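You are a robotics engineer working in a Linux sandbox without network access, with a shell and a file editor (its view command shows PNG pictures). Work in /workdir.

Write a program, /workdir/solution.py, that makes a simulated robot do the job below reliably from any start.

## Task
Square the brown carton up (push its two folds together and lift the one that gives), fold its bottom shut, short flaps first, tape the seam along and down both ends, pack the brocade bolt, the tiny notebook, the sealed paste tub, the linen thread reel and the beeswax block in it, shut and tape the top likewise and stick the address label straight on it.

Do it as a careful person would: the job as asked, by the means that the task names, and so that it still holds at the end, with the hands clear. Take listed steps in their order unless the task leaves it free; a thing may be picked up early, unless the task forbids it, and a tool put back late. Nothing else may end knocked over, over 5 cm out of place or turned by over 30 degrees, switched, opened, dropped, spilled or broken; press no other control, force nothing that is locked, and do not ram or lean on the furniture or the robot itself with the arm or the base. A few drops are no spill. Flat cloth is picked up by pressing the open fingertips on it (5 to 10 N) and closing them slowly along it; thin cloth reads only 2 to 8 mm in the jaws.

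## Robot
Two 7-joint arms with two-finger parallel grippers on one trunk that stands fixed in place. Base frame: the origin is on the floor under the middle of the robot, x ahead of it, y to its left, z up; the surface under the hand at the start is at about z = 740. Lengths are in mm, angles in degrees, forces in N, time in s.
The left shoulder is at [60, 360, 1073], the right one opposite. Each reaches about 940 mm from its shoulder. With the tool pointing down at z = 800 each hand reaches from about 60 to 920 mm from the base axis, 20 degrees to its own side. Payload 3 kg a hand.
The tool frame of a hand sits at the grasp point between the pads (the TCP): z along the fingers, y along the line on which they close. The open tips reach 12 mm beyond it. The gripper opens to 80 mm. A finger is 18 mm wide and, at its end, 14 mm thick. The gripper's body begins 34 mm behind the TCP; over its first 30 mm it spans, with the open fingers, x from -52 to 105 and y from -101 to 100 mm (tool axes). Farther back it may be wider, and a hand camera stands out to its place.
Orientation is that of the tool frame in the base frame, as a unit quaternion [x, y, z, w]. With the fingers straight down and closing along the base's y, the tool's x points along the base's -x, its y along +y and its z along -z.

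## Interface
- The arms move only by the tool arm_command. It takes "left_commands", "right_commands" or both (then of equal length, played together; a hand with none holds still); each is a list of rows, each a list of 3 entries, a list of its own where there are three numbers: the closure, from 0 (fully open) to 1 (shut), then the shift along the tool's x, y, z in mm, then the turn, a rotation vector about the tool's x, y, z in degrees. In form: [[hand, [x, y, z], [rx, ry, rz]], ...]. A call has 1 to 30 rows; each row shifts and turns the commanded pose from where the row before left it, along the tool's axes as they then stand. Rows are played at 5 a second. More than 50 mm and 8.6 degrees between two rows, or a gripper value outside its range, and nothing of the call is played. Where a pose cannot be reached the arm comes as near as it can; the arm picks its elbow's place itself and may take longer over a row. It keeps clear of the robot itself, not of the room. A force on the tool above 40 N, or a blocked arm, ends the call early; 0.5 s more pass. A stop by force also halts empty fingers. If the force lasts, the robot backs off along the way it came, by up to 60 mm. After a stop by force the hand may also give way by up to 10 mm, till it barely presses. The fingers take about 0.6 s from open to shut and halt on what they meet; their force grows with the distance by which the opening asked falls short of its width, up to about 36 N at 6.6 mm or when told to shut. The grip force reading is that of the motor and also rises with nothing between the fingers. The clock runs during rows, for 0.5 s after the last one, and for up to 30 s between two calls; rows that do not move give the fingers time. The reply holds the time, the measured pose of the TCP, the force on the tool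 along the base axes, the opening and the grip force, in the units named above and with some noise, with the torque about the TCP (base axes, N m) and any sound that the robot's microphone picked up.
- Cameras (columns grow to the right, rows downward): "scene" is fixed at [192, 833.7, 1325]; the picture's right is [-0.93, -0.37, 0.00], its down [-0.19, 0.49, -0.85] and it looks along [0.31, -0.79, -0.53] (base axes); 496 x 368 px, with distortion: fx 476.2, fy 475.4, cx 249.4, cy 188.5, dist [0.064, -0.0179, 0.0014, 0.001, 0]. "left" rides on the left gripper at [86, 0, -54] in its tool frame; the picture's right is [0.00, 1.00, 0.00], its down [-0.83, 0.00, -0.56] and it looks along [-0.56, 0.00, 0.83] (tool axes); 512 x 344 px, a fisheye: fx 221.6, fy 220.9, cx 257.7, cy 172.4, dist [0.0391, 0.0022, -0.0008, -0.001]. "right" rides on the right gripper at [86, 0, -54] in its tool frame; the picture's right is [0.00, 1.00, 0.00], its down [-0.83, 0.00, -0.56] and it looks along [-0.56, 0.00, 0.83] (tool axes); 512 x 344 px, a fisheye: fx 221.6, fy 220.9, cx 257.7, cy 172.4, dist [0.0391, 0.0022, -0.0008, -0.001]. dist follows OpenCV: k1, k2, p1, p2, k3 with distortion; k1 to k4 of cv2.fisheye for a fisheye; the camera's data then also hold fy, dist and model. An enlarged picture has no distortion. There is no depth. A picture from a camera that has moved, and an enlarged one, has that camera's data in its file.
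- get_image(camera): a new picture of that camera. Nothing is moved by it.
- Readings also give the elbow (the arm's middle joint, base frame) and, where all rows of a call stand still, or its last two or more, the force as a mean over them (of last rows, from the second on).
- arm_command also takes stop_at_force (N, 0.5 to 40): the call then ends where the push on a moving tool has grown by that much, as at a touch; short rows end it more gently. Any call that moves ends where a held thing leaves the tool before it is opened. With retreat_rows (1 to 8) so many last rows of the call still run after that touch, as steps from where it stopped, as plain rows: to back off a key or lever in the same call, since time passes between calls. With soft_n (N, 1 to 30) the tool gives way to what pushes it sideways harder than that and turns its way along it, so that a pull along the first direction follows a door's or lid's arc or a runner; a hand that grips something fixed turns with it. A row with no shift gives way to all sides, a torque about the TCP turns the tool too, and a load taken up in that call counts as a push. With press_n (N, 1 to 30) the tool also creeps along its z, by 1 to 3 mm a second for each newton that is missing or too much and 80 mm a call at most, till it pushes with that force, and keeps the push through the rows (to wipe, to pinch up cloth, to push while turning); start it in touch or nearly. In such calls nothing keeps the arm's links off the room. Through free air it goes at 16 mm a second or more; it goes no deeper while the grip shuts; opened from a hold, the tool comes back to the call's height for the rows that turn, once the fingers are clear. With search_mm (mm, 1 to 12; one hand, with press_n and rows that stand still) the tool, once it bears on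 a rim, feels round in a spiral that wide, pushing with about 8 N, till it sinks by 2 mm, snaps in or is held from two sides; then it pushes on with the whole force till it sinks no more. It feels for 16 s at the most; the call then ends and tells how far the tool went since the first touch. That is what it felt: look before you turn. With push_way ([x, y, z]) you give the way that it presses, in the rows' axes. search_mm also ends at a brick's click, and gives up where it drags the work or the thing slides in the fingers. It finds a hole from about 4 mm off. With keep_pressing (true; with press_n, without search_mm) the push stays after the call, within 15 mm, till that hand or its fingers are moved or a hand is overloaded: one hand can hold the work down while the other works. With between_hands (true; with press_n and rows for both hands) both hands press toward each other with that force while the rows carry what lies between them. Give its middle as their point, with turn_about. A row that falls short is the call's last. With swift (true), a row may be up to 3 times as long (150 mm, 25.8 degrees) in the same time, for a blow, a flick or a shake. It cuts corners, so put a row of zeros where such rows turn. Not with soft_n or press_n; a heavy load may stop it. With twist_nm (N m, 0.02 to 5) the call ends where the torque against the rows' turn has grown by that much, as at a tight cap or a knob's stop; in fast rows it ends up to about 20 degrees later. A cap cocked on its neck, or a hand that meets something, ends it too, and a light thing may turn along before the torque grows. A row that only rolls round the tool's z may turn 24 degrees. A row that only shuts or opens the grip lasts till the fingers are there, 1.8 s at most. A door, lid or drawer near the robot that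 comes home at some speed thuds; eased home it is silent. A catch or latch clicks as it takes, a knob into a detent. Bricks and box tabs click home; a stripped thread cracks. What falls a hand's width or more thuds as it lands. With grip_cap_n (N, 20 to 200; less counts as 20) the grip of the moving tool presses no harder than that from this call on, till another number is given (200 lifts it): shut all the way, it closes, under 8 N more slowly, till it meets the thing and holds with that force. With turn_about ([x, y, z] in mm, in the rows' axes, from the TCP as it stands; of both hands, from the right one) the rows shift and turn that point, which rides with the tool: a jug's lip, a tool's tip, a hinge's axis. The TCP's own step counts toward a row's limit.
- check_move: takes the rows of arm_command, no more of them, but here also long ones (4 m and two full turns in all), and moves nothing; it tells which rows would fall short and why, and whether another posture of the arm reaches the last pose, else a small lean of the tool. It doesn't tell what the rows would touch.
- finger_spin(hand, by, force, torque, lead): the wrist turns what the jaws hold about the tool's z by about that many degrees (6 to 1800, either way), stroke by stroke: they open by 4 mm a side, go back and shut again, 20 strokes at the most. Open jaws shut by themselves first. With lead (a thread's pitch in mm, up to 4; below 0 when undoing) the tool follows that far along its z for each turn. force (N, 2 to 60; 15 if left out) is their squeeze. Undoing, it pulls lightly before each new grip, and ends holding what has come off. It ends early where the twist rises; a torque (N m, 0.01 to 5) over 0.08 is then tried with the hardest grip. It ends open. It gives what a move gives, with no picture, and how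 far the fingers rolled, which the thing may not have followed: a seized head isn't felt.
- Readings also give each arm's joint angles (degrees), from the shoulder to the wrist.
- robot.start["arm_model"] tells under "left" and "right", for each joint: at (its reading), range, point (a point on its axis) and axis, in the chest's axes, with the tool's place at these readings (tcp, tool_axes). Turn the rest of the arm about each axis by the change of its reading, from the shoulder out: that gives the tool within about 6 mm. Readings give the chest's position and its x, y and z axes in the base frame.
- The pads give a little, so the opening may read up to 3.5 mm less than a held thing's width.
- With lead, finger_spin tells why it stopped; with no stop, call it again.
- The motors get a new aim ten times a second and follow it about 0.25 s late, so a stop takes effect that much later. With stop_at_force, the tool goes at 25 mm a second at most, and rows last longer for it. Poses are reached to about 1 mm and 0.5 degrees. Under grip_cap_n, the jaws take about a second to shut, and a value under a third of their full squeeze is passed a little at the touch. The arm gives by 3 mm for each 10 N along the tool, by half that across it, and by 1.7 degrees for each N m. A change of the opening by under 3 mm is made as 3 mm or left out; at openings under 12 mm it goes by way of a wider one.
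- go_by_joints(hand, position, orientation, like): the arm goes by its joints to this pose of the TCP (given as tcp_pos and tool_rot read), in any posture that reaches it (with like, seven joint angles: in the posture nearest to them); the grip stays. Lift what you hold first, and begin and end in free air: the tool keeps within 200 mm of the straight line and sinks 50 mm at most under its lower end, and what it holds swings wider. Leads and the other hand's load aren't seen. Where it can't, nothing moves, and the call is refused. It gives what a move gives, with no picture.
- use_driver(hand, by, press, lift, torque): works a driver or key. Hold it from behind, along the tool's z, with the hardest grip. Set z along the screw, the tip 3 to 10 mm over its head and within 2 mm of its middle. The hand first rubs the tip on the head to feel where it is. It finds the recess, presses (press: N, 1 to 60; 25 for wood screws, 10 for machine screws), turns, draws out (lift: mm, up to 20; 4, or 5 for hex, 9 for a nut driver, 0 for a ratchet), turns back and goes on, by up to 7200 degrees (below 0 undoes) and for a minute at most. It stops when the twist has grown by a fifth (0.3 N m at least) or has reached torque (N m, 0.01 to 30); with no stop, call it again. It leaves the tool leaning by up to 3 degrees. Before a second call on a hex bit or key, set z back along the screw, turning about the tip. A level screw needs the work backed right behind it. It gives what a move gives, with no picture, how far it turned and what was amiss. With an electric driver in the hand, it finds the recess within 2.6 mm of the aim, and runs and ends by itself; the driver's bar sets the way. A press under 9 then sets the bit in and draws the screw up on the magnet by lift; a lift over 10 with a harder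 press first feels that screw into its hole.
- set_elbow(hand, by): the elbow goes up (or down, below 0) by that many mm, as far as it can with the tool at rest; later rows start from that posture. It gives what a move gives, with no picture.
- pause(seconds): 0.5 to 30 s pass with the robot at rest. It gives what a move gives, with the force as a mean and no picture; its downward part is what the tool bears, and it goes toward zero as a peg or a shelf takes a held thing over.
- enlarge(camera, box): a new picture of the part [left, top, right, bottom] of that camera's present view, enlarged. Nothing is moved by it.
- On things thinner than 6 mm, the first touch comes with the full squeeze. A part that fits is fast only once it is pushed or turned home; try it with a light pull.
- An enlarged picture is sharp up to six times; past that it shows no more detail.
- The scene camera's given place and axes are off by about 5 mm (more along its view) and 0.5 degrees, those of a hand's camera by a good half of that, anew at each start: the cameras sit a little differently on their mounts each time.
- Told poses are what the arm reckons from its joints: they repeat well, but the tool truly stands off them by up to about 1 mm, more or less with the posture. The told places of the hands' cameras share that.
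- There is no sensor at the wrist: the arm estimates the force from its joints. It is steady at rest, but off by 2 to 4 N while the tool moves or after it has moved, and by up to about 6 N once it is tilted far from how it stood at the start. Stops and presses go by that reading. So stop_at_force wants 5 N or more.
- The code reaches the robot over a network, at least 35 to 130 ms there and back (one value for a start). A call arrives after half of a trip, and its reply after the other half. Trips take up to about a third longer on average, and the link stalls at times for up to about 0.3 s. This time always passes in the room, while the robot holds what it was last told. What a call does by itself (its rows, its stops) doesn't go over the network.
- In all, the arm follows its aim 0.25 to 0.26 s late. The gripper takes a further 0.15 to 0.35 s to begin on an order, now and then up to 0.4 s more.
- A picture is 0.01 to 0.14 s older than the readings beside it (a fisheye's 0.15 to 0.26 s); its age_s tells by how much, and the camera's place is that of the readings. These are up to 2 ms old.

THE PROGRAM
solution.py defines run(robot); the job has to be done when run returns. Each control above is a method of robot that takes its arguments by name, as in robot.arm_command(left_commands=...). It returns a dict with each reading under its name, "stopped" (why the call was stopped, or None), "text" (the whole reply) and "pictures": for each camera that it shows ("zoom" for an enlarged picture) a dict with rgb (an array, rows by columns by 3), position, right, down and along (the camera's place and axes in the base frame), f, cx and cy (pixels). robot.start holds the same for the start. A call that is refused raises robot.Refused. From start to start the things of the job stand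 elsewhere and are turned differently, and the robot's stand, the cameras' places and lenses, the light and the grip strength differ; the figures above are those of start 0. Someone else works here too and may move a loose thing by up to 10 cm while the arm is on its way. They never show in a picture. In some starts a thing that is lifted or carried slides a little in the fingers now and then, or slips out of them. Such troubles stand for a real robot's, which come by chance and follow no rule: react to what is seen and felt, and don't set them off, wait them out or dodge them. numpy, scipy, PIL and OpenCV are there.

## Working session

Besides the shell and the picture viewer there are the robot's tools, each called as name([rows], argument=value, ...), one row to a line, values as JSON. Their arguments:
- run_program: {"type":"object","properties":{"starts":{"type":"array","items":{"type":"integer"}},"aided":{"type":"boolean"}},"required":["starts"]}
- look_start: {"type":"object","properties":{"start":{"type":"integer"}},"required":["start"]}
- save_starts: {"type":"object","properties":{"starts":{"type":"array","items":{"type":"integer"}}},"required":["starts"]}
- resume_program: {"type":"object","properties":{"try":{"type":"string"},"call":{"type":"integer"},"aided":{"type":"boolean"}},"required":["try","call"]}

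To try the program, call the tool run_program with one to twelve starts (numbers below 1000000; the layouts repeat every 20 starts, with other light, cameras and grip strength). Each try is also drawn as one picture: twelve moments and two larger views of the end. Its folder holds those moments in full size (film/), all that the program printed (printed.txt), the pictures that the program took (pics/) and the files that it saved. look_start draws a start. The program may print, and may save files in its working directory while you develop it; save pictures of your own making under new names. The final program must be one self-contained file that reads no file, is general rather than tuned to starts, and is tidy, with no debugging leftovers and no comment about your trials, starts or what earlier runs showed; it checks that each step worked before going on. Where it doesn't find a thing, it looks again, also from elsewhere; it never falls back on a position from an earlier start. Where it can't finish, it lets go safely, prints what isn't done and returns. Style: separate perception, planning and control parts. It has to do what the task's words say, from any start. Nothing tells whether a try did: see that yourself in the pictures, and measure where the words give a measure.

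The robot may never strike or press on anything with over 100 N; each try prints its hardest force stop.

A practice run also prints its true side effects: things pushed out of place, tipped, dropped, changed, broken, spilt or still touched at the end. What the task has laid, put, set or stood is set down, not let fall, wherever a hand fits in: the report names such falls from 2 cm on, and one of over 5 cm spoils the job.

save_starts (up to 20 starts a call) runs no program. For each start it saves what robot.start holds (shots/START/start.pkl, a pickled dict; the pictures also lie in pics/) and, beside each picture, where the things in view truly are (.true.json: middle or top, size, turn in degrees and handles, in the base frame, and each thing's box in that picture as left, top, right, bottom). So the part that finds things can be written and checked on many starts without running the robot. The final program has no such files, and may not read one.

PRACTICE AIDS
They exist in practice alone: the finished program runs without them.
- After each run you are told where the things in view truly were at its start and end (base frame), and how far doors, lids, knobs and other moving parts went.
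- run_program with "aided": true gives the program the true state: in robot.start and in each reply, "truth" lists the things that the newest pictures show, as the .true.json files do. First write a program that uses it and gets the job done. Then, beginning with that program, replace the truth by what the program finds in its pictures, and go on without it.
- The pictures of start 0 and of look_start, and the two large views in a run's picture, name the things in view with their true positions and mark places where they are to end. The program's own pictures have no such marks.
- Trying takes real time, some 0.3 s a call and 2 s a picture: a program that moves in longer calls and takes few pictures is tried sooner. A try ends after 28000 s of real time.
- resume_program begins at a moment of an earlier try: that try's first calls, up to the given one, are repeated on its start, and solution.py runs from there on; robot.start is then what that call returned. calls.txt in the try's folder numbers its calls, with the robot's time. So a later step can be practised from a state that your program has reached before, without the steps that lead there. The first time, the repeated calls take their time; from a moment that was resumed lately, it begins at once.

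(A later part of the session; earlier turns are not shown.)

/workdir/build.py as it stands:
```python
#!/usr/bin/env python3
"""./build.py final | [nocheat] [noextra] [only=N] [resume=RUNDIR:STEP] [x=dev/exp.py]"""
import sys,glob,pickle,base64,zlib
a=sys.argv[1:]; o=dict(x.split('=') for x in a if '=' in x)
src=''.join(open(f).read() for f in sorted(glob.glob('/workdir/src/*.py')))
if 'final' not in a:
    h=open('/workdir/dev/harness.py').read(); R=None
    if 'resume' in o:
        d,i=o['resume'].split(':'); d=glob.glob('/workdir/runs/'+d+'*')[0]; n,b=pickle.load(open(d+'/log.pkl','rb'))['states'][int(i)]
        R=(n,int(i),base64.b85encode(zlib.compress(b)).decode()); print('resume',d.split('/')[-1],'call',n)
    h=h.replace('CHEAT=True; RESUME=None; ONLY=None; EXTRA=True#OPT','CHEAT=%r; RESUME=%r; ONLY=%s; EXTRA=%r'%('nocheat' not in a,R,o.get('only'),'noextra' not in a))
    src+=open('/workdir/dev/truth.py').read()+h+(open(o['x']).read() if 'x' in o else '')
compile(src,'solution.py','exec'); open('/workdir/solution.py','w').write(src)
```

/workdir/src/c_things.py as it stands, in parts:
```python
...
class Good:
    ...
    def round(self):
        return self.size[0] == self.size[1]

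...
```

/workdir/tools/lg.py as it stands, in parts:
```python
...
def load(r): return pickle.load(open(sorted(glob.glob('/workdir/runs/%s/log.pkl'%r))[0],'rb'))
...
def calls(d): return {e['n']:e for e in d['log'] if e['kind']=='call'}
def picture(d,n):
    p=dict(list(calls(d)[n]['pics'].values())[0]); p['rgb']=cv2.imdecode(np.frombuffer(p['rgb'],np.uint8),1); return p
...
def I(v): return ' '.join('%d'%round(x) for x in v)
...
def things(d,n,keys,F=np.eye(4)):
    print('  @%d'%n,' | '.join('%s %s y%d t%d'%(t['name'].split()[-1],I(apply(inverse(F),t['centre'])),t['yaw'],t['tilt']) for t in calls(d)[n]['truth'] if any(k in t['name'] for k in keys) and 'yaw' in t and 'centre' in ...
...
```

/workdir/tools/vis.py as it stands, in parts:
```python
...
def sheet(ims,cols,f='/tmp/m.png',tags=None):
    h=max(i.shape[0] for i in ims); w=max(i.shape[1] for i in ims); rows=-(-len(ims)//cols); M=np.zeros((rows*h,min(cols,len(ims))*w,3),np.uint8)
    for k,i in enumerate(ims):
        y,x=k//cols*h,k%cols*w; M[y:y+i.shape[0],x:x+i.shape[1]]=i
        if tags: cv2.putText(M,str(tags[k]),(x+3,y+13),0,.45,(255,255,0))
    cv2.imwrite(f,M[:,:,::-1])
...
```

run_program(starts=[200,201,203,204,207,208,211,212], aided=true)

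```text
start 200: the program ran to its end; ended at 709 s after 294 calls; force stops 0; side effects: brocade bolt was let fall 3 cm into its place; picture: runs/065_start200/film.png
truly, at the start (base frame, mm): brown carton middle [465.0, 9.0, 742.0], turned -73.0 degrees; brocade bolt middle [570.0, 407.0, 758.0], turned -61.0 degrees; brown carton inside top [422.0, -4.0, 818.0], turned -73.0 degrees; tiny notebook middle [654.0, 344.0, 755.0], turned -67.0 degrees; sealed paste tub middle [560.0, 295.0, 765.0], turned -63.0 degrees; linen thread reel middle [470.0, 242.0, 765.0], turned -63.0 degrees; beeswax block middle [448.0, 338.0, 756.0], turned -55.0 degrees; address label middle [503.0, -558.0, 821.0], turned -89.0 degrees; goods board middle [533.0, 337.0, 743.0], turned -63.0 degrees; brown carton left bottom flap middle [373.0, 18.0, 748.0], turned to 0.0 degrees (shut 90.0, open 0.0); brown carton front bottom flap middle [380.0, -17.0, 742.0], turned to 0.0 degrees (shut 90.0, open 0.0); brown carton left wall middle [455.0, 42.0, 748.0], turned to 2.0 degrees (shut 90.0, open 0.0); brown carton back bottom flap middle [423.0, -161.0, 751.0], turned to 0.0 degrees (shut 90.0, open 0.0); brown carton back wall middle [508.0, -135.0, 751.0], turned to 178.0 degrees (shut 90.0, open 0.0); brown carton left top flap middle [536.0, 67.0, 748.0], turned to 0.0 degrees (shut 90.0, open 0.0); brown carton front top flap middle [550.0, 34.0, 742.0], turned to 0.0 degrees (shut 90.0, open 0.0)
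truly, at the end (base frame, mm): brown carton middle [475.0, -50.0, 792.0], turned -177.0 degrees; address label middle [467.0, -12.0, 845.0], turned -85.0 degrees; brown carton front top flap middle [473.0, -12.0, 843.0], turned to 90.4 degrees (shut 90.0, open 0.0); brown carton back top flap middle [462.0, 65.0, 843.0], turned to 90.4 degrees (shut 90.0, open 0.0); brown carton right top flap middle [394.0, 24.0, 837.0], turned to 92.8 degrees (shut 90.0, open 0.0); brown carton left top flap middle [541.0, 29.0, 836.0], turned to 94.5 degrees (shut 90.0, open 0.0); brown carton back wall middle [460.0, 103.0, 792.0], turned to 92.5 degrees (shut 90.0, open 0.0); brown carton right wall middle [356.0, 20.0, 792.0], turned to 87.5 degrees (shut 90.0, open 0.0); brown carton left wall middle [579.0, 32.0, 792.0], turned to 87.5 degrees (shut 90.0, open 0.0); brown carton back bottom flap middle [462.0, 65.0, 742.0], turned to 90.0 degrees (shut 90.0, open 0.0); goods board middle [533.0, 337.0, 743.0], turned -63.0 degrees
truly, parts that move: brown carton left bottom flap turns from 90 (shut) to 0 (open) degrees: 0 at the start, 0 to 153.3 on the way, 89.7 at the end; brown carton front bottom flap turns from 90 (shut) to 0 (open) degrees: 0 at the start, -0.2 to 90.4 on the way, 90 at the end; brown carton left wall turns from 90 (shut) to 0 (open) degrees: 2 at the start, 2 to 98 on the way, 87.5 at the end; brown carton back bottom flap turns from 90 (shut) to 0 (open) degrees: 0 at the start, 0 to 90.4 on the way, 90 at the end; brown carton back wall turns from 90 (shut) to 0 (open) degrees: 178 at the start, 48.9 to 178 on the way, 92.5 at the end; brown carton left top flap turns from 90 (shut) to 0 (open) degrees: 0 at the start, 0 to 159.2 on the way, 94.5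 at the end; brown carton front top flap turns from 90 (shut) to 0 (open) degrees: 0 at the start, -151.9 to 90.4 on the way, 90.4 at the end; brown carton back top flap turns from 90 (shut) to 0 (open) degrees: 0 at the start, -151.4 to 90.4 on the way, 90.4 at the end
  #67 carton off [ 1  1  0  0  0 12  2 13] 0.90
  #73 carton off [-1  1  0  1  0 12  0 13] 0.81
  #117 carton off [ 1  0  2  0  0 12  0 13] 0.70
  #128 carton off [ 1  0  0  0 -1  0 -1 13] 0.88
  #227 handle [ 0.   0.7 -0.2  0.  -2.7 -0.4]
  #276 label slip [ 2.1  0.5 -2.2]
all steps done
clock 708 real 1180

start 201: the program ran to its end; ended at 766 s after 326 calls; force stops 1, the hardest at 40 N; side effects: none; picture: runs/065_start201/film.png
truly, at the start (base frame, mm): brown carton middle [636.0, 66.0, 742.0], turned -69.0 degrees; brocade bolt middle [642.0, 475.0, 758.0], turned 0.0 degrees; brown carton inside top [595.0, 50.0, 818.0], turned -69.0 degrees; tiny notebook middle [739.0, 516.0, 755.0], turned -6.0 degrees; sealed paste tub middle [734.0, 411.0, 765.0], turned -2.0 degrees; linen thread reel middle [735.0, 306.0, 765.0], turned -2.0 degrees; beeswax block middle [641.0, 334.0, 756.0], turned 6.0 degrees; address label middle [620.0, -453.0, 821.0], turned -90.0 degrees; brown carton back bottom flap middle [608.0, -106.0, 751.0], turned to 0.0 degrees (shut 90.0, open 0.0); brown carton right bottom flap middle [624.0, -138.0, 744.0], turned to -0.0 degrees (shut 90.0, open 0.0); brown carton front bottom flap middle [553.0, 33.0, 742.0], turned to 0.0 degrees (shut 90.0, open 0.0); red tape gun middle [631.0, -299.0, 775.0], turned 0.0 degrees; brown carton back wall middle [690.0, -74.0, 751.0], turned to 178.0 degrees (shut 90.0, open 0.0); brown carton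 left bottom flap middle [544.0, 68.0, 748.0], turned to 0.0 degrees (shut 90.0, open 0.0); goods board middle [684.0, 408.0, 743.0], turned -2.0 degrees; brown carton left wall middle [624.0, 98.0, 748.0], turned to 2.0 degrees (shut 90.0, open 0.0)
truly, at the end (base frame, mm): brown carton middle [536.0, -44.0, 792.0], turned 179.0 degrees; address label middle [531.0, -4.0, 845.0], turned -91.0 degrees; brown carton front top flap middle [537.0, -5.0, 843.0], turned to 90.4 degrees (shut 90.0, open 0.0); brown carton back top flap middle [532.0, 72.0, 843.0], turned to 90.4 degrees (shut 90.0, open 0.0); brown carton right top flap middle [461.0, 36.0, 837.0], turned to 93.6 degrees (shut 90.0, open 0.0); brown carton left top flap middle [608.0, 30.0, 837.0], turned to 93.4 degrees (shut 90.0, open 0.0); brown carton back wall middle [533.0, 110.0, 792.0], turned to 92.5 degrees (shut 90.0, open 0.0); brown carton right wall middle [423.0, 36.0, 792.0], turned to 87.5 degrees (shut 90.0, open 0.0); brown carton left wall middle [646.0, 31.0, 792.0], turned to 87.5 degrees (shut 90.0, open 0.0); brown carton front bottom flap middle [537.0, -5.0, 742.0], turned to 90.0 degrees (shut 90.0, open 0.0)
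truly, parts that move: brown carton back bottom flap turns from 90 (shut) to 0 (open) degrees: 0 at the start, -0.2 to 90.6 on the way, 90 at the end; brown carton right bottom flap turns from 90 (shut) to 0 (open) degrees: -0 at the start, -0 to 168.1 on the way, 89.7 at the end; brown carton front bottom flap turns from 90 (shut) to 0 (open) degrees: 0 at the start, -0.5 to 90.4 on the way, 90 at the end; brown carton back wall turns from 90 (shut) to 0 (open) degrees: 178 at the start, 45.1 to 178 on the way, 92.5 at the end; brown carton left bottom flap turns from 90 (shut) to 0 (open) degrees: 0 at the start, 0 to 145.4 on the way, 89.7 at the end; brown carton left wall turns from 90 (shut) to 0 (open) degrees: 2 at the start, 2 to 134.9 on the way, 87.5 at the end; brown carton left top flap turns from 90 (shut) to 0 (open) degrees: 0 at the start, 0 to 157.4 on the way, 93.4 at the end; brown carton back top flap turns from 90 (shut) to 0 (open) degrees: 0 at the start, -150.9 to 90.4 on the way, 90.4 at the end
Trouble while trying to square the carton up: stopped in row 7 (right hand): the force on the tool passed its limit at 40 N (the readings are from after the stop); the commanded pose is now the measured one
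   (call 50)
  #100 carton off [  0  -1   0  -1 -20   4   2  10] 0.74
  #106 carton off [ 1 -1  0 -1  0  4  0 14] 0.65
  #256 carton off [ 0 -3 -1  2 -1  3  0  2] 0.93
  #308 label slip [ 1.8 -4.2 -1.8]
all steps done
clock 765 real 1265

start 203: the program ran to its end; ended at 909 s after 373 calls; force stops 0; side effects: brocade bolt was let fall 3 cm into its place; picture: runs/065_start203/film.png
truly, at the start (base frame, mm): brown carton middle [514.0, 154.0, 742.0], turned -93.0 degrees; brocade bolt middle [597.0, 565.0, 758.0], turned -66.0 degrees; brown carton inside top [470.0, 156.0, 818.0], turned -93.0 degrees; tiny notebook middle [674.0, 493.0, 755.0], turned -72.0 degrees; sealed paste tub middle [576.0, 454.0, 765.0], turned -68.0 degrees; linen thread reel middle [481.0, 410.0, 765.0], turned -68.0 degrees; beeswax block middle [469.0, 508.0, 756.0], turned -60.0 degrees; address label middle [494.0, -366.0, 821.0], turned -89.0 degrees; carton leaflet middle [834.0, 72.0, 873.0], turned -95.0 degrees; brown carton back top flap middle [596.0, 0.0, 751.0], turned to 0.0 degrees (shut 90.0, open 0.0); brown carton back wall middle [507.0, 4.0, 751.0], turned to 178.0 degrees (shut 90.0, open 0.0); brown carton front top flap middle [603.0, 149.0, 742.0], turned to 0.0 degrees (shut 90.0, open 0.0); brown carton left top flap middle [601.0, 185.0, 748.0], turned to 0.0 degrees (shut 90.0, open 0.0); goods board middle [553.0, 499.0, 743.0], turned -68.0 degrees; red tape gun middle [501.0, -212.0, 775.0], turned 1.0 degrees; brown carton left wall middle [516.0, 189.0, 748.0], turned to 2.0 degrees (shut 90.0, open 0.0)
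truly, at the end (base frame, mm): brown carton middle [447.0, 68.0, 792.0], turned -175.0 degrees; address label middle [494.0, -366.0, 821.0], turned -89.0 degrees; brown carton right top flap middle [364.0, 140.0, 838.0], turned to 91.9 degrees (shut 90.0, open 0.0); brown carton back top flap middle [431.0, 183.0, 843.0], turned to 90.4 degrees (shut 90.0, open 0.0); brown carton front top flap middle [444.0, 106.0, 843.0], turned to 90.5 degrees (shut 90.0, open 0.0); brown carton right wall middle [326.0, 135.0, 792.0], turned to 87.6 degrees (shut 90.0, open 0.0); brown carton left top flap middle [511.0, 149.0, 834.0], turned to 97.7 degrees (shut 90.0, open 0.0); brown carton back wall middle [428.0, 221.0, 792.0], turned to 92.4 degrees (shut 90.0, open 0.0); red tape gun middle [504.0, -212.0, 775.0], turned 2.0 degrees; label feeder middle [527.0, -365.0, 783.0], turned -89.0 degrees; taping board middle [504.0, -288.0, 743.0], turned -89.0 degrees; brown carton left wall middle [549.0, 154.0, 792.0], turned to 87.6 degrees (shut 90.0, open 0.0); brown carton back bottom flap middle [431.0, 183.0, 742.0], turned to 90.0 degrees (shut 90.0, open 0.0)
truly, parts that move: brown carton back top flap turns from 90 (shut) to 0 (open) degrees: 0 at the start, -150.8 to 90.4 on the way, 90.4 at the end; brown carton back wall turns from 90 (shut) to 0 (open) degrees: 178 at the start, 48.8 to 178 on the way, 92.4 at the end; brown carton front top flap turns from 90 (shut) to 0 (open) degrees: 0 at the start, -151.5 to 90.5 on the way, 90.5 at the end; brown carton left top flap turns from 90 (shut) to 0 (open) degrees: 0 at the start, 0 to 163 on the way, 97.7 at the end; brown carton left wall turns from 90 (shut) to 0 (open) degrees: 2 at the start, 2 to 97.5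 on the way, 87.6 at the end; brown carton left bottom flap turns from 90 (shut) to 0 (open) degrees: 0 at the start, 0 to 167.1 on the way, 89.9 at the end; brown carton front bottom flap turns from 90 (shut) to 0 (open) degrees: 0 at the start, 0 to 90.6 on the way, 90 at the end; brown carton back bottom flap turns from 90 (shut) to 0 (open) degrees: 0 at the start, 0 to 90.4 on the way, 90 at the end
Trouble while trying to square the carton up: the carton fell flat again
   (call 43)
  #106 carton off [ 0  1  0  0  0 16  1  6] 0.91
  #112 carton off [-1  1 -1  1  0 16  0  6] 0.79
  #155 carton off [ 0  0  0  0 -1 15  0  6] 0.92
  #217 linen thread reel off None
Trouble while trying to tape its top: the right hand fell short
   (call 284)
  #311 handle [ 0.   0.3 -1.3 -0.  -2.8 -0.3]
Trouble while trying to tape its top: the right hand fell short
   (call 321)
Trouble while trying to tape its top: the right hand fell short
   (call 358)
FAILED step 15 tape its top
clock 909 real 1532

start 204: the program ran to its end; ended at 347 s after 148 calls; force stops 0; side effects: kit carton back bottom is still touched; kit carton front bottom is still touched; picture: runs/065_start204/film.png
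truly, at the start (base frame, mm): brown carton middle [466.0, -34.0, 742.0], turned -89.0 degrees; brocade bolt middle [571.0, 342.0, 758.0], turned -56.0 degrees; brown carton inside top [421.0, -35.0, 818.0], turned -89.0 degrees; tiny notebook middle [660.0, 286.0, 755.0], turned -62.0 degrees; sealed paste tub middle [571.0, 230.0, 765.0], turned -58.0 degrees; linen thread reel middle [485.0, 170.0, 765.0], turned -58.0 degrees; beeswax block middle [455.0, 264.0, 756.0], turned -50.0 degrees; address label middle [542.0, -523.0, 821.0], turned -89.0 degrees; goods board middle [540.0, 270.0, 743.0], turned -58.0 degrees; red tape gun middle [550.0, -369.0, 775.0], turned 1.0 degrees; brown carton back top flap middle [557.0, -183.0, 751.0], turned to 0.0 degrees (shut 90.0, open 0.0); brown carton right top flap middle [554.0, -218.0, 744.0], turned to -0.0 degrees (shut 90.0, open 0.0); carton leaflet middle [860.0, -90.0, 873.0], turned -89.0 degrees; brown carton back wall middle [469.0, -184.0, 751.0], turned to 178.0 degrees (shut 90.0, open 0.0); brown carton right wall middle [469.0, -220.0, 744.0], turned to 2.0 degrees (shut 90.0, open 0.0); brown carton front top flap middle [555.0, -33.0, 742.0], turned to 0.0 degrees (shut 90.0, open 0.0)
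truly, at the end (base frame, mm): brown carton middle [511.0, -81.0, 866.0], turned -1.0 degrees; brocade bolt middle [575.0, 359.0, 758.0], turned -61.0 degrees; brown carton inside top [512.0, -4.0, 911.0], turned -1.0 degrees; tiny notebook middle [658.0, 295.0, 755.0], turned -67.0 degrees; sealed paste tub middle [565.0, 247.0, 765.0], turned -63.0 degrees; linen thread reel middle [473.0, 195.0, 765.0], turned -63.0 degrees; beeswax block middle [452.0, 291.0, 756.0], turned -55.0 degrees; address label middle [542.0, -523.0, 821.0], turned -89.0 degrees; brown carton left bottom flap middle [442.0, -5.0, 912.0], turned to 91.3 degrees (shut 90.0, open 0.0); brown carton left wall middle [403.0, -3.0, 866.0], turned to 87.4 degrees (shut 90.0, open 0.0); brown carton front bottom flap middle [512.0, -43.0, 917.0], turned to 90.3 degrees (shut 90.0, open 0.0); brown carton back bottom flap middle [519.0, 34.0, 917.0], turned to 90.5 degrees (shut 90.0, open 0.0); brown carton back wall middle [519.0, 72.0, 866.0], turned to 92.6 degrees (shut 90.0, open 0.0); brown carton right bottom flap middle [589.0, -3.0, 909.0], turned to 95.7 degrees (shut 90.0, open 0.0); brown carton left top flap middle [403.0, -3.0, 782.0], turned to -0.0 degrees (shut 90.0, open 0.0); brown carton front top flap middle [511.0, -80.0, 778.0], turned to 1.7 degrees (shut 90.0, open 0.0)
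truly, parts that move: brown carton back top flap turns from 90 (shut) to 0 (open) degrees: 0 at the start, 0 to 1.2 on the way, 1.1 at the end; brown carton right top flap turns from 90 (shut) to 0 (open) degrees: -0 at the start, -0 to -0 on the way, 0 at the end; brown carton back wall turns from 90 (shut) to 0 (open) degrees: 178 at the start, 45.5 to 178 on the way, 92.6 at the end; brown carton right wall turns from 90 (shut) to 0 (open) degrees: 2 at the start, 2 to 134.5 on the way, 87.4 at the end; brown carton front top flap turns from 90 (shut) to 0 (open) degrees: 0 at the start, 0 to 2.6 on the way, 1.7 at the end; brown carton back bottom flap turns from 90 (shut) to 0 (open) degrees: 0 at the start, 0 to 90.5 on the way, 90.5 at the end; brown carton right bottom flap turns from 90 (shut) to 0 (open) degrees: -0 at the start, -0 to 161.4 on the way, 95.7 at the end; brown carton front bottom flap turns from 90 (shut) to 0 (open) degrees: 0 at the start, 0 to 90.3 on the way, 90.3 at the end
  #76 carton off [ 0  1  0 -1  1  8  1 13] 0.92
Trouble while trying to tape its bottom: stopped in row 16 (right hand): the held thing left the tool; the commanded pose is now the measured one
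   (call 111)
  #117 carton off [  0   0   0   0 -16   8 -17  10] 0.67
Trouble while trying to tape its bottom: arm_command was refused: row 1 steps farther than a row can; nothing moved
   (call 127)
Trouble while trying to tape its bottom: arm_command was refused: row 1 steps farther than a row can; nothing moved
   (call 143)
FAILED step 5 tape its bottom
clock 346 real 620

start 207: the program ran to its end; ended at 714 s after 299 calls; force stops 0; side effects: brocade bolt was let fall 3 cm into its place; picture: runs/065_start207/film.png
truly, at the start (base frame, mm): brown carton middle [601.0, 32.0, 742.0], turned -84.0 degrees; brocade bolt middle [683.0, 396.0, 758.0], turned -79.0 degrees; brown carton inside top [557.0, 27.0, 818.0], turned -84.0 degrees; tiny notebook middle [743.0, 310.0, 755.0], turned -85.0 degrees; sealed paste tub middle [640.0, 293.0, 765.0], turned -81.0 degrees; linen thread reel middle [537.0, 271.0, 765.0], turned -81.0 degrees; beeswax block middle [546.0, 369.0, 756.0], turned -73.0 degrees; address label middle [619.0, -462.0, 821.0], turned -91.0 degrees; brown carton back wall middle [617.0, -117.0, 751.0], turned to 178.0 degrees (shut 90.0, open 0.0); brown carton right wall middle [621.0, -152.0, 744.0], turned to 2.0 degrees (shut 90.0, open 0.0); brown carton back top flap middle [706.0, -108.0, 751.0], turned to 0.0 degrees (shut 90.0, open 0.0); brown carton back bottom flap middle [529.0, -126.0, 751.0], turned to 0.0 degrees (shut 90.0, open 0.0); brown carton right bottom flap middle [536.0, -161.0, 744.0], turned to -0.0 degrees (shut 90.0, open 0.0); goods board middle [627.0, 341.0, 743.0], turned -81.0 degrees; red tape gun middle [632.0, -308.0, 775.0], turned -1.0 degrees; brown carton front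 top flap middle [690.0, 41.0, 742.0], turned to 0.0 degrees (shut 90.0, open 0.0)
truly, at the end (base frame, mm): brown carton middle [529.0, -68.0, 792.0], turned -179.0 degrees; address label middle [522.0, -30.0, 845.0], turned -87.0 degrees; brown carton front top flap middle [529.0, -29.0, 843.0], turned to 90.4 degrees (shut 90.0, open 0.0); brown carton back top flap middle [521.0, 48.0, 843.0], turned to 90.3 degrees (shut 90.0, open 0.0); brown carton right top flap middle [451.0, 9.0, 838.0], turned to 92.0 degrees (shut 90.0, open 0.0); brown carton left top flap middle [598.0, 9.0, 836.0], turned to 94.2 degrees (shut 90.0, open 0.0); brown carton back wall middle [520.0, 86.0, 792.0], turned to 92.5 degrees (shut 90.0, open 0.0); brown carton right wall middle [413.0, 7.0, 792.0], turned to 87.5 degrees (shut 90.0, open 0.0); brown carton left wall middle [636.0, 12.0, 792.0], turned to 87.5 degrees (shut 90.0, open 0.0); brown carton front bottom flap middle [529.0, -29.0, 742.0], turned to 90.0 degrees (shut 90.0, open 0.0); goods board middle [627.0, 341.0, 743.0], turned -81.0 degrees
truly, parts that move: brown carton back wall turns from 90 (shut) to 0 (open) degrees: 178 at the start, 48.6 to 178 on the way, 92.5 at the end; brown carton right wall turns from 90 (shut) to 0 (open) degrees: 2 at the start, 2 to 131.4 on the way, 87.5 at the end; brown carton back top flap turns from 90 (shut) to 0 (open) degrees: 0 at the start, -150.4 to 90.4 on the way, 90.3 at the end; brown carton back bottom flap turns from 90 (shut) to 0 (open) degrees: 0 at the start, 0 to 90.5 on the way, 90 at the end; brown carton right bottom flap turns from 90 (shut) to 0 (open) degrees: -0 at the start, -0 to 166 on the way, 90 at the end; brown carton front top flap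 turns from 90 (shut) to 0 (open) degrees: 0 at the start, -151.2 to 90.4 on the way, 90.4 at the end; brown carton left wall turns from 90 (shut) to 0 (open) degrees: 2 at the start, 2 to 96.6 on the way, 87.5 at the end; brown carton front bottom flap turns from 90 (shut) to 0 (open) degrees: 0 at the start, -0.2 to 90.4 on the way, 90 at the end
  #76 carton off [-1  0  0  0  1  6  1 15] 0.91
  #82 carton off [-1  0  0  1  0  6  0 13] 0.82
  #126 carton off [ 0  1  1 -1 -1  6 -1 12] 0.81
  #137 carton off [-1 -1  0  0 -1  0  0 12] 0.85
  #155 brocade bolt off None
  #281 label slip [ 1.   0.2 -2.4]
all steps done
clock 713 real 1184

start 208: the program ran to its end; ended at 750 s after 305 calls; force stops 0; side effects: none; picture: runs/065_start208/film.png
truly, at the start (base frame, mm): brown carton middle [559.0, 103.0, 742.0], turned -85.0 degrees; brocade bolt middle [663.0, 420.0, 758.0], turned -89.0 degrees; brown carton inside top [514.0, 99.0, 818.0], turned -85.0 degrees; tiny notebook middle [707.0, 324.0, 755.0], turned -95.0 degrees; sealed paste tub middle [602.0, 326.0, 765.0], turned -91.0 degrees; linen thread reel middle [496.0, 323.0, 765.0], turned -91.0 degrees; beeswax block middle [523.0, 418.0, 756.0], turned -83.0 degrees; address label middle [614.0, -414.0, 821.0], turned -95.0 degrees; brown carton back top flap middle [659.0, -40.0, 751.0], turned to 0.0 degrees (shut 90.0, open 0.0); brown carton right top flap middle [658.0, -75.0, 744.0], turned to -0.0 degrees (shut 90.0, open 0.0); brown carton back wall middle [571.0, -47.0, 751.0], turned to 178.0 degrees (shut 90.0, open 0.0); brown carton right wall middle [573.0, -82.0, 744.0], turned to 2.0 degrees (shut 90.0, open 0.0); goods board middle [597.0, 376.0, 743.0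], turned -91.0 degrees; brown carton front top flap middle [647.0, 110.0, 742.0], turned to 0.0 degrees (shut 90.0, open 0.0); brown carton back bottom flap middle [482.0, -54.0, 751.0], turned to 0.0 degrees (shut 90.0, open 0.0); red tape gun middle [637.0, -262.0, 775.0], turned -5.0 degrees
truly, at the end (base frame, mm): brown carton middle [514.0, -22.0, 792.0], turned -180.0 degrees; address label middle [507.0, 17.0, 845.0], turned -88.0 degrees; brown carton front top flap middle [513.0, 16.0, 843.0], turned to 90.4 degrees (shut 90.0, open 0.0); brown carton back top flap middle [507.0, 93.0, 843.0], turned to 90.4 degrees (shut 90.0, open 0.0); brown carton right top flap middle [436.0, 56.0, 837.0], turned to 93.3 degrees (shut 90.0, open 0.0); brown carton left top flap middle [584.0, 54.0, 837.0], turned to 94.0 degrees (shut 90.0, open 0.0); brown carton back wall middle [506.0, 132.0, 792.0], turned to 92.5 degrees (shut 90.0, open 0.0); brown carton right wall middle [398.0, 54.0, 792.0], turned to 87.5 degrees (shut 90.0, open 0.0); brown carton left wall middle [622.0, 55.0, 792.0], turned to 87.5 degrees (shut 90.0, open 0.0); brown carton front bottom flap middle [513.0, 16.0, 742.0], turned to 90.0 degrees (shut 90.0, open 0.0); brown carton back bottom flap middle [507.0, 93.0, 742.0], turned to 90.0 degrees (shut 90.0, open 0.0); carton leaflet middle [896.0, 116.0, 873.0], turned -92.0 degrees; goods board middle [597.0, 376.0, 743.0], turned -91.0 degrees
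truly, parts that move: brown carton back top flap turns from 90 (shut) to 0 (open) degrees: 0 at the start, -150.7 to 90.4 on the way, 90.4 at the end; brown carton right top flap turns from 90 (shut) to 0 (open) degrees: -0 at the start, -0 to 157.2 on the way, 93.3 at the end; brown carton back wall turns from 90 (shut) to 0 (open) degrees: 178 at the start, 48.7 to 178 on the way, 92.5 at the end; brown carton right wall turns from 90 (shut) to 0 (open) degrees: 2 at the start, 2 to 131.3 on the way, 87.5 at the end; brown carton front top flap turns from 90 (shut) to 0 (open) degrees: 0 at the start, -151.5 to 90.4 on the way, 90.4 at the end; brown carton back bottom flap turns from 90 (shut) to 0 (open) degrees: 0 at the start, 0 to 90.4 on the way, 90 at the end; brown carton left wall turns from 90 (shut) to 0 (open) degrees: 2 at the start, 2 to 95.9 on the way, 87.5 at the end; brown carton front bottom flap turns from 90 (shut) to 0 (open) degrees: 0 at the start, 0 to 90.5 on the way, 90 at the end
  #76 carton off [ 0  1  0  0  1 14  1  6] 0.93
  #82 carton off [ 0  1  0  1  0 14  0  6] 0.87
  #125 carton off [ 0  1  1 -1  0 14  0  6] 0.84
  #189 linen thread reel off None
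  #287 label slip [ 1.1 -1.7 -1.8]
all steps done
clock 749 real 1250

start 211: the program ran to its end; ended at 703 s after 290 calls; force stops 0; side effects: brocade bolt was let fall 3 cm into its place; picture: runs/065_start211/film.png
truly, at the start (base frame, mm): brown carton middle [588.0, 204.0, 742.0], turned -86.0 degrees; brocade bolt middle [718.0, 521.0, 758.0], turned -95.0 degrees; brown carton inside top [543.0, 201.0, 818.0], turned -86.0 degrees; tiny notebook middle [751.0, 422.0, 755.0], turned -101.0 degrees; sealed paste tub middle [647.0, 435.0, 765.0], turned -97.0 degrees; linen thread reel middle [542.0, 443.0, 765.0], turned -97.0 degrees; beeswax block middle [579.0, 534.0, 756.0], turned -89.0 degrees; address label middle [661.0, -355.0, 821.0], turned -90.0 degrees; goods board middle [648.0, 485.0, 743.0], turned -97.0 degrees; brown carton back top flap middle [686.0, 60.0, 751.0], turned to 0.0 degrees (shut 90.0, open 0.0); brown carton back wall middle [597.0, 54.0, 751.0], turned to 178.0 degrees (shut 90.0, open 0.0); brown carton back bottom flap middle [508.0, 49.0, 751.0], turned to 0.0 degrees (shut 90.0, open 0.0); brown carton right bottom flap middle [515.0, 14.0, 744.0], turned to -0.0 degrees (shut 90.0, open 0.0); red tape gun middle [671.0, -202.0, 775.0], turned 0.0 degrees; brown carton left bottom flap middle [501.0, 233.0, 748.0], turned to 0.0 degrees (shut 90.0, open 0.0); brown carton left wall middle [585.0, 239.0, 748.0], turned to 2.0 degrees (shut 90.0, open 0.0)
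truly, at the end (base frame, mm): brown carton middle [537.0, 38.0, 792.0], turned 180.0 degrees; address label middle [530.0, 77.0, 845.0], turned -89.0 degrees; brown carton back top flap middle [531.0, 154.0, 843.0], turned to 90.3 degrees (shut 90.0, open 0.0); brown carton front top flap middle [537.0, 77.0, 843.0], turned to 90.4 degrees (shut 90.0, open 0.0); brown carton right top flap middle [460.0, 117.0, 838.0], turned to 91.5 degrees (shut 90.0, open 0.0); brown carton left top flap middle [607.0, 113.0, 836.0], turned to 94.7 degrees (shut 90.0, open 0.0); brown carton back wall middle [531.0, 192.0, 792.0], turned to 92.5 degrees (shut 90.0, open 0.0); brown carton right wall middle [422.0, 116.0, 792.0], turned to 87.5 degrees (shut 90.0, open 0.0); brown carton left wall middle [646.0, 115.0, 792.0], turned to 87.5 degrees (shut 90.0, open 0.0); brown carton right bottom flap middle [460.0, 117.0, 745.0], turned to 89.7 degrees (shut 90.0, open 0.0); brown carton back bottom flap middle [531.0, 154.0, 742.0], turned to 90.0 degrees (shut 90.0, open 0.0)
truly, parts that move: brown carton back top flap turns from 90 (shut) to 0 (open) degrees: 0 at the start, -151.8 to 90.4 on the way, 90.3 at the end; brown carton back wall turns from 90 (shut) to 0 (open) degrees: 178 at the start, 50 to 178 on the way, 92.5 at the end; brown carton back bottom flap turns from 90 (shut) to 0 (open) degrees: 0 at the start, 0 to 90.4 on the way, 90 at the end; brown carton right bottom flap turns from 90 (shut) to 0 (open) degrees: -0 at the start, -0 to 151.4 on the way, 89.7 at the end; brown carton left bottom flap turns from 90 (shut) to 0 (open) degrees: 0 at the start, 0 to 162.2 on the way, 89.7 at the end; brown carton left wall turns from 90 (shut) to 0 (open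) degrees: 2 at the start, 2 to 95.2 on the way, 87.5 at the end; brown carton front bottom flap turns from 90 (shut) to 0 (open) degrees: 0 at the start, -0.1 to 90.5 on the way, 90 at the end; brown carton front top flap turns from 90 (shut) to 0 (open) degrees: 0 at the start, -151.6 to 90.4 on the way, 90.4 at the end
  #68 carton off [ -1   0   0   0 -18  15  -2   9] 0.68
  #74 carton off [ 0  0  0  0  0 15  0  9] 0.96
  #78 handle [ 0.   0.8 -2.3 -0.   1.4 -0. ]
  #117 carton off [-1 -1  1  0  0 15 -1  9] 0.87
  #272 label slip [ 2.5 -0.2 -1.9]
all steps done
clock 702 real 1142

start 212: the program ran to its end; ended at 429 s after 173 calls; force stops 0; side effects: none; picture: runs/065_start212/film.png
truly, at the start (base frame, mm): brown carton middle [484.0, 31.0, 742.0], turned -99.0 degrees; brocade bolt middle [643.0, 298.0, 758.0], turned -169.0 degrees; brown carton inside top [440.0, 38.0, 818.0], turned -99.0 degrees; tiny notebook middle [556.0, 239.0, 755.0], turned -175.0 degrees; sealed paste tub middle [540.0, 343.0, 765.0], turned -171.0 degrees; linen thread reel middle [520.0, 446.0, 765.0], turned -171.0 degrees; beeswax block middle [617.0, 435.0, 756.0], turned -163.0 degrees; address label middle [465.0, -479.0, 821.0], turned -96.0 degrees; brown carton back top flap middle [548.0, -131.0, 751.0], turned to 0.0 degrees (shut 90.0, open 0.0); brown carton back wall middle [460.0, -117.0, 751.0], turned to 178.0 degrees (shut 90.0, open 0.0); brown carton front top flap middle [572.0, 17.0, 742.0], turned to 0.0 degrees (shut 90.0, open 0.0); brown carton back bottom flap middle [373.0, -103.0, 751.0], turned to 0.0 degrees (shut 90.0, open 0.0); brown carton left top flap middle [573.0, 52.0, 748.0], turned to 0.0 degrees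 (shut 90.0, open 0.0); brown carton right bottom flap middle [371.0, -138.0, 744.0], turned to -0.0 degrees (shut 90.0, open 0.0); red tape gun middle [490.0, -327.0, 775.0], turned -6.0 degrees; carton leaflet middle [808.0, -121.0, 873.0], turned -95.0 degrees
truly, at the end (base frame, mm): brown carton middle [447.0, -29.0, 792.0], turned -178.0 degrees; brocade bolt middle [643.0, 298.0, 758.0], turned -169.0 degrees; brown carton inside top [445.0, 47.0, 748.0], turned -178.0 degrees; tiny notebook middle [556.0, 239.0, 755.0], turned -175.0 degrees; sealed paste tub middle [540.0, 343.0, 765.0], turned -171.0 degrees; linen thread reel middle [520.0, 446.0, 765.0], turned -171.0 degrees; beeswax block middle [617.0, 435.0, 756.0], turned -163.0 degrees; address label middle [465.0, -479.0, 821.0], turned -96.0 degrees; brown carton left top flap middle [554.0, 51.0, 877.0], turned to -1.0 degrees (shut 90.0, open 0.0); brown carton back top flap middle [435.0, 162.0, 844.0], turned to -88.4 degrees (shut 90.0, open 0.0); brown carton left wall middle [553.0, 51.0, 792.0], turned to 87.5 degrees (shut 90.0, open 0.0); goods board middle [589.0, 355.0, 743.0], turned -171.0 degrees; brown carton back wall middle [436.0, 124.0, 792.0], turned to 92.5 degrees (shut 90.0, open 0.0); brown carton left bottom flap middle [515.0, 48.0, 746.0], turned to 90.9 degrees (shut 90.0, open 0.0); brown carton right top flap middle [330.0, 44.0, 877.0], turned to -0.0 degrees (shut 90.0, open 0.0); brown carton back bottom flap middle [437.0, 86.0, 742.0], turned to 90.4 degrees (shut 90.0, open 0.0)
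truly, parts that move: brown carton back top flap turns from 90 (shut) to 0 (open) degrees: 0 at the start, -150.8 to 1.5 on the way, -88.4 at the end; brown carton back wall turns from 90 (shut) to 0 (open) degrees: 178 at the start, 47.5 to 178 on the way, 92.5 at the end; brown carton front top flap turns from 90 (shut) to 0 (open) degrees: 0 at the start, -150.8 to 1.8 on the way, -88.4 at the end; brown carton back bottom flap turns from 90 (shut) to 0 (open) degrees: 0 at the start, 0 to 90.5 on the way, 90.4 at the end; brown carton left top flap turns from 90 (shut) to 0 (open) degrees: 0 at the start, -3.9 to 0 on the way, -1 at the end; brown carton right bottom flap turns from 90 (shut) to 0 (open) degrees: -0 at the start, -0 to 165.5 on the way, 95.4 at the end; brown carton front bottom flap turns from 90 (shut) to 0 (open) degrees: 0 at the start, -0.1 to 90.4 on the way, 90.3 at the end; brown carton left bottom flap turns from 90 (shut) to 0 (open) degrees: 0 at the start, 0 to 149.4 on the way, 90.9 at the end
Trouble while trying to pack the brocade bolt: the fingers met something on their way down
   (call 154)
Trouble while trying to pack the brocade bolt: the fingers met something on their way down
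   (call 162)
Trouble while trying to pack the brocade bolt: the fingers met something on their way down
   (call 170)
FAILED step 9 pack the brocade bolt
clock 429 real 677
```

```bash
cd /workdir
python3 tools/lg.py 065_start204 92 127 | cut -c1-220
```

```text
#92 t224 |R 520 -359 775 e(0 0 0;0) F(-2 -1 -1) o22.0 
#93 t228 |R 481 -360 1014 e(1 0 0;0) F(-2 -1 -7) o22.0 
#94 t234 |R 769 -10 1086 e(0 0 0;0) F(-2 -3 -2) o22.0 
#96 t236 |R 748 -9 993 e(0 0 0;0) F(-1 -2 -3) o22.0 
#97 t239 |R 740 -13 1055 e(3 -1 0;2) F(4 -4 -3) o23.6 heard: rip
#98 t243 |R 650 -7 1112 e(0 0 0;1) F(-2 -3 -3) o22.0 
#99 t244 |R 650 -7 1105 e(1 0 5;1) F(-3 -4 6) o22.0 heard: rip
#100 t246 |R 625 -6 1106 e(1 0 5;0) F(0 -1 6) o22.0 heard: rip
#101 t250 |L 513 54 943 e(0 0 0;0) F(-1 -1 -1) o47.1 
#102 t252 |L 512 54 934 e(0 -1 9;0) F(-7 0 26) o46.7 
#103 t256 |R 396 -1 1106 e(-1 0 2;1) F(-5 -2 3) o22.0 heard: rip, rip, rip
#104 t261 |R 241 2 1024 e(0 0 1;0) F(-4 -2 -1) o22.0 
#105 t264 |R 248 5 971 e(-3 0 1;2) F(-11 -1 -2) o22.4 heard: rip, rip
#106 t266 |R 275 4 997 e(-2 0 0;1) F(-6 -2 -3) o22.8 
#107 t267 |R 287 3 1006 e(-2 0 0;1) F(-6 -3 -4) o22.8 
#108 t268 |R 298 3 1013 e(-2 0 1;2) F(-7 -3 -3) o22.8 
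#109 t270 |R 307 2 1019 e(-3 0 1;1) F(-8 -2 -1) o22.8 heard: snap
#110 t271 |R 293 0 1020 e(0 -1 1;0) F(-2 -1 -4) o22.8 
#111 t275 |R 538 -255 1192 e(0 0 1;0) F(-1 -1 2) o0.0 heard: thud
    withdraw
#113 t276 |R 538 -290 1192 e(0 0 0;0) F(0 -2 2) o0.0 
#114 t279 |L 515 78 1068 e(2 1 8;0) F(0 0 0) o47.1 
#115 t285 |L 612 139 1149 e(0 -1 0;0) F(0 -1 0) o47.1 |R 411 -148 1149 e(0 0 1;0) F(-2 1 0) o0.0 
    carton off [  0   0   0   0 -16   8 -17  10] 0.67
#118 t291 |R 575 -169 1148 e(0 -1 0;0) F(-2 0 -2) o0.0 
#119 t296 |L 440 -2 1000 e(0 1 0;0) F(-1 -2 1) o80.2 
#120 t297 |L 439 -2 946 e(-1 1 -1;0) F(0 0 2) o80.2 
#121 t298 |L 439 -2 946 e(0 1 -1;0) F(0 0 2) o47.1 
#122 t300 |L 440 -3 931 e(0 0 8;0) F(-5 0 21) o46.7 
#124 t306 |R 534 -413 1013 e(-1 -1 0;0) F(-1 0 0) o43.7 
#126 t313 |R 547 -126 1060 e(-1 -6 77;4) F(1 1 0) o43.7 
    withdraw
```

```bash
cd /workdir && python3 tools/lg.py 065_start203 270 286 rq | cut -c1-200; python3 tools/lg.py 065_start212 148 156 lq | cut -c1-200
```

```text
#270 t686 |R 472 -202 787 e(0 0 0;0) F(0 -2 0) o44.0 q[143 -32 -131 142 -59 28 61] 
#271 t687 |R 472 -202 775 e(0 -1 0;0) F(0 -1 1) o44.0 q[142 -36 -131 141 -64 30 64] 
#272 t689 |R 473 -202 776 e(1 0 1;0) F(-2 -1 4) o22.0 q[142 -36 -131 141 -64 29 64] 
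#273 t693 |R 432 -203 1014 e(-1 0 0;0) F(0 0 -7) o22.0 q[118 -33 -92 122 -12 94 38] 
#274 t698 |R 694 156 1011 e(1 0 -1;1) F(-4 1 -4) o22.0 q[164 -91 -95 82 9 28 104] 
#276 t700 |R 672 155 920 e(0 0 0;0) F(-4 2 -5) o22.0 q[164 -93 -102 83 21 29 90] 
#277 t703 |R 663 160 982 e(3 -1 1;2) F(4 2 -8) o22.9 q[164 -84 -103 85 26 32 96] heard: rip, snap, rip
#278 t707 |R 574 148 1038 e(0 0 0;1) F(-3 1 -5) o22.0 q[152 -86 -93 111 22 12 71] 
#279 t709 |R 574 148 1030 e(1 0 3;1) F(-2 1 3) o22.0 q[152 -87 -93 111 22 12 70] heard: rip
#280 t710 |R 548 147 1030 e(1 0 3;0) F(0 0 1) o22.0 q[151 -88 -92 116 22 8 68] heard: rip
#281 t715 heard: rip
#282 t717 
#283 t722 |R 322 131 1033 e(1 0 2;1) F(-2 0 -2) o22.0 q[148 -99 -93 152 7 -26 64] heard: rip, rip, rip
#284 t724 |R 277 128 1030 e(112 7 81;36) F(-2 1 -5) o22.0 q[151 -99 -95 156 1 -32 53] 
    withdraw
#286 t725 |R 273 126 1042 e(11 0 -19;0) F(-2 1 -6) o22.0 q[151 -98 -92 157 5 -33 52] 
#148 t375 |L 436 173 978 e(0 0 0;0) F(-1 0 0) o0.0 q[40 -17 -17 154 17 36 -78] 
#149 t378 |L 543 195 1139 e(0 1 0;0) F(-1 -1 0) o0.0 q[42 -7 -26 115 11 76 -112] 
    STEP 9 pack the brocade bolt
#152 t386 |L 653 243 801 e(0 0 0;0) F(0 -2 0) o71.3 q[38 40 -25 108 -1 44 -61] 
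#154 t389 |L 661 240 780 e(7 -1 14;1) F(1 -3 0) o71.3 q[37 43 -24 106 0 42 -60] 
    withdraw
#156 t390 
```

```bash
cd /workdir && cat > /tmp/t1.py <<'E'
exec(open('/workdir/tools/lg.py').read())
d=load('065_start212'); c=calls(d); things(d,153,['bolt','notebook','tub','wax']); things(d,154,['bolt','notebook','tub','wax']); things(d,162,['bolt','notebook'])
print(c[154]['r']['stopped'], c[154]['r']['left_torque'], np.round(c[154]['aim']['left'],2))
a=[picture(d,n)['rgb'] for n in (153,155)]
d=load('065_start204'); c=calls(d)
for n in (110,111,112,116,117,125): things(d,n,['gun','label','feeder'])
a+=[picture(d,n)['rgb'] for n in (112,125)]
sheet(a,2)
d=load('065_start203'); c=calls(d); last=None
for n in range(225,274):
    e=c[n]
    if 'right_joint angles' in e['r'] and e['name'] not in ('get_image',):
        q=I(e['r']['right_joint angles'])
        if q!=last: print(n,e['name'][:3],I(e['r']['right_tcp_pos']),'q',q)
        last=q
E
python3 /tmp/t1.py
```

```text
  @153 bolt 643 298 758 y-169 t0 | notebook 556 239 755 y-175 t0 | tub 540 343 765 y-171 t0 | block 617 435 756 y-163 t0
  @154 bolt 643 298 758 y-169 t0 | notebook 556 239 755 y-175 t0 | tub 540 343 765 y-171 t0 | block 617 435 756 y-163 t0
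  @162 bolt 643 298 758 y-169 t0 | notebook 556 239 755 y-175 t0
stopped in row 4 (left hand): the arm was blocked (forearm on something outside); the commanded pose is now the measured one [0.18, 0.06, 0.09] [[ -0.2   1.   -0.1 654.5]
 [  0.9   0.2   0.3 240.5]
 [  0.3  -0.   -0.9 766. ]
 [  0.    0.    0.    1. ]]
  @110 label 542 -523 821 y-89 t0 | gun 325 -1 1002 y-3 t89
  @111 label 542 -523 821 y-89 t0
  @112 label 542 -523 821 y-89 t0
  @116 label 542 -523 821 y-89 t0
  @117 label 542 -523 821 y-89 t0
  @125 label 542 -523 821 y-89 t0
225 arm 338 -12 1139 q 105 -42 -45 139 -35 62 23
237 arm 299 119 906 q 102 15 -38 130 15 39 -38
238 arm 296 118 904 q 102 15 -38 130 15 40 -39
239 arm 306 119 818 q 95 28 -30 128 27 30 -48
241 arm 322 119 963 q 101 10 -40 126 9 47 -37
242 arm 339 -12 1138 q 88 -33 -32 140 -22 56 13
246 arm 442 -44 840 q 154 -30 -125 144 -28 12 -42
247 arm 440 52 916 q 158 -28 -115 134 -23 23 -35
248 arm 438 100 872 q 163 -48 -124 131 -43 1 -27
249 arm 438 103 859 q 163 -53 -125 128 -58 3 -15
251 arm 441 -5 907 q 139 -42 -104 138 -49 29 -22
252 arm 335 -11 1138 q 101 -40 -42 139 -32 61 21
255 arm 529 20 904 q 138 -84 -99 117 -58 49 -116
256 arm 527 109 863 q 153 -86 -104 107 -61 43 -114
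260 arm 526 20 990 q 136 -80 -90 118 -53 55 -114
261 arm 497 -31 1139 q 127 -45 -75 114 -33 73 -48
263 arm 486 -256 1013 q 83 -28 -66 138 -27 64 33
265 arm 473 -231 820 q 135 -23 -126 146 -46 27 48
267 arm 473 -230 787 q 142 -29 -134 144 -56 25 56
269 arm 472 -202 787 q 143 -32 -131 142 -59 28 61
271 arm 472 -202 775 q 142 -36 -131 141 -64 30 64
272 arm 473 -202 776 q 142 -36 -131 141 -64 29 64
273 arm 432 -203 1014 q 118 -33 -92 122 -12 94 38
```

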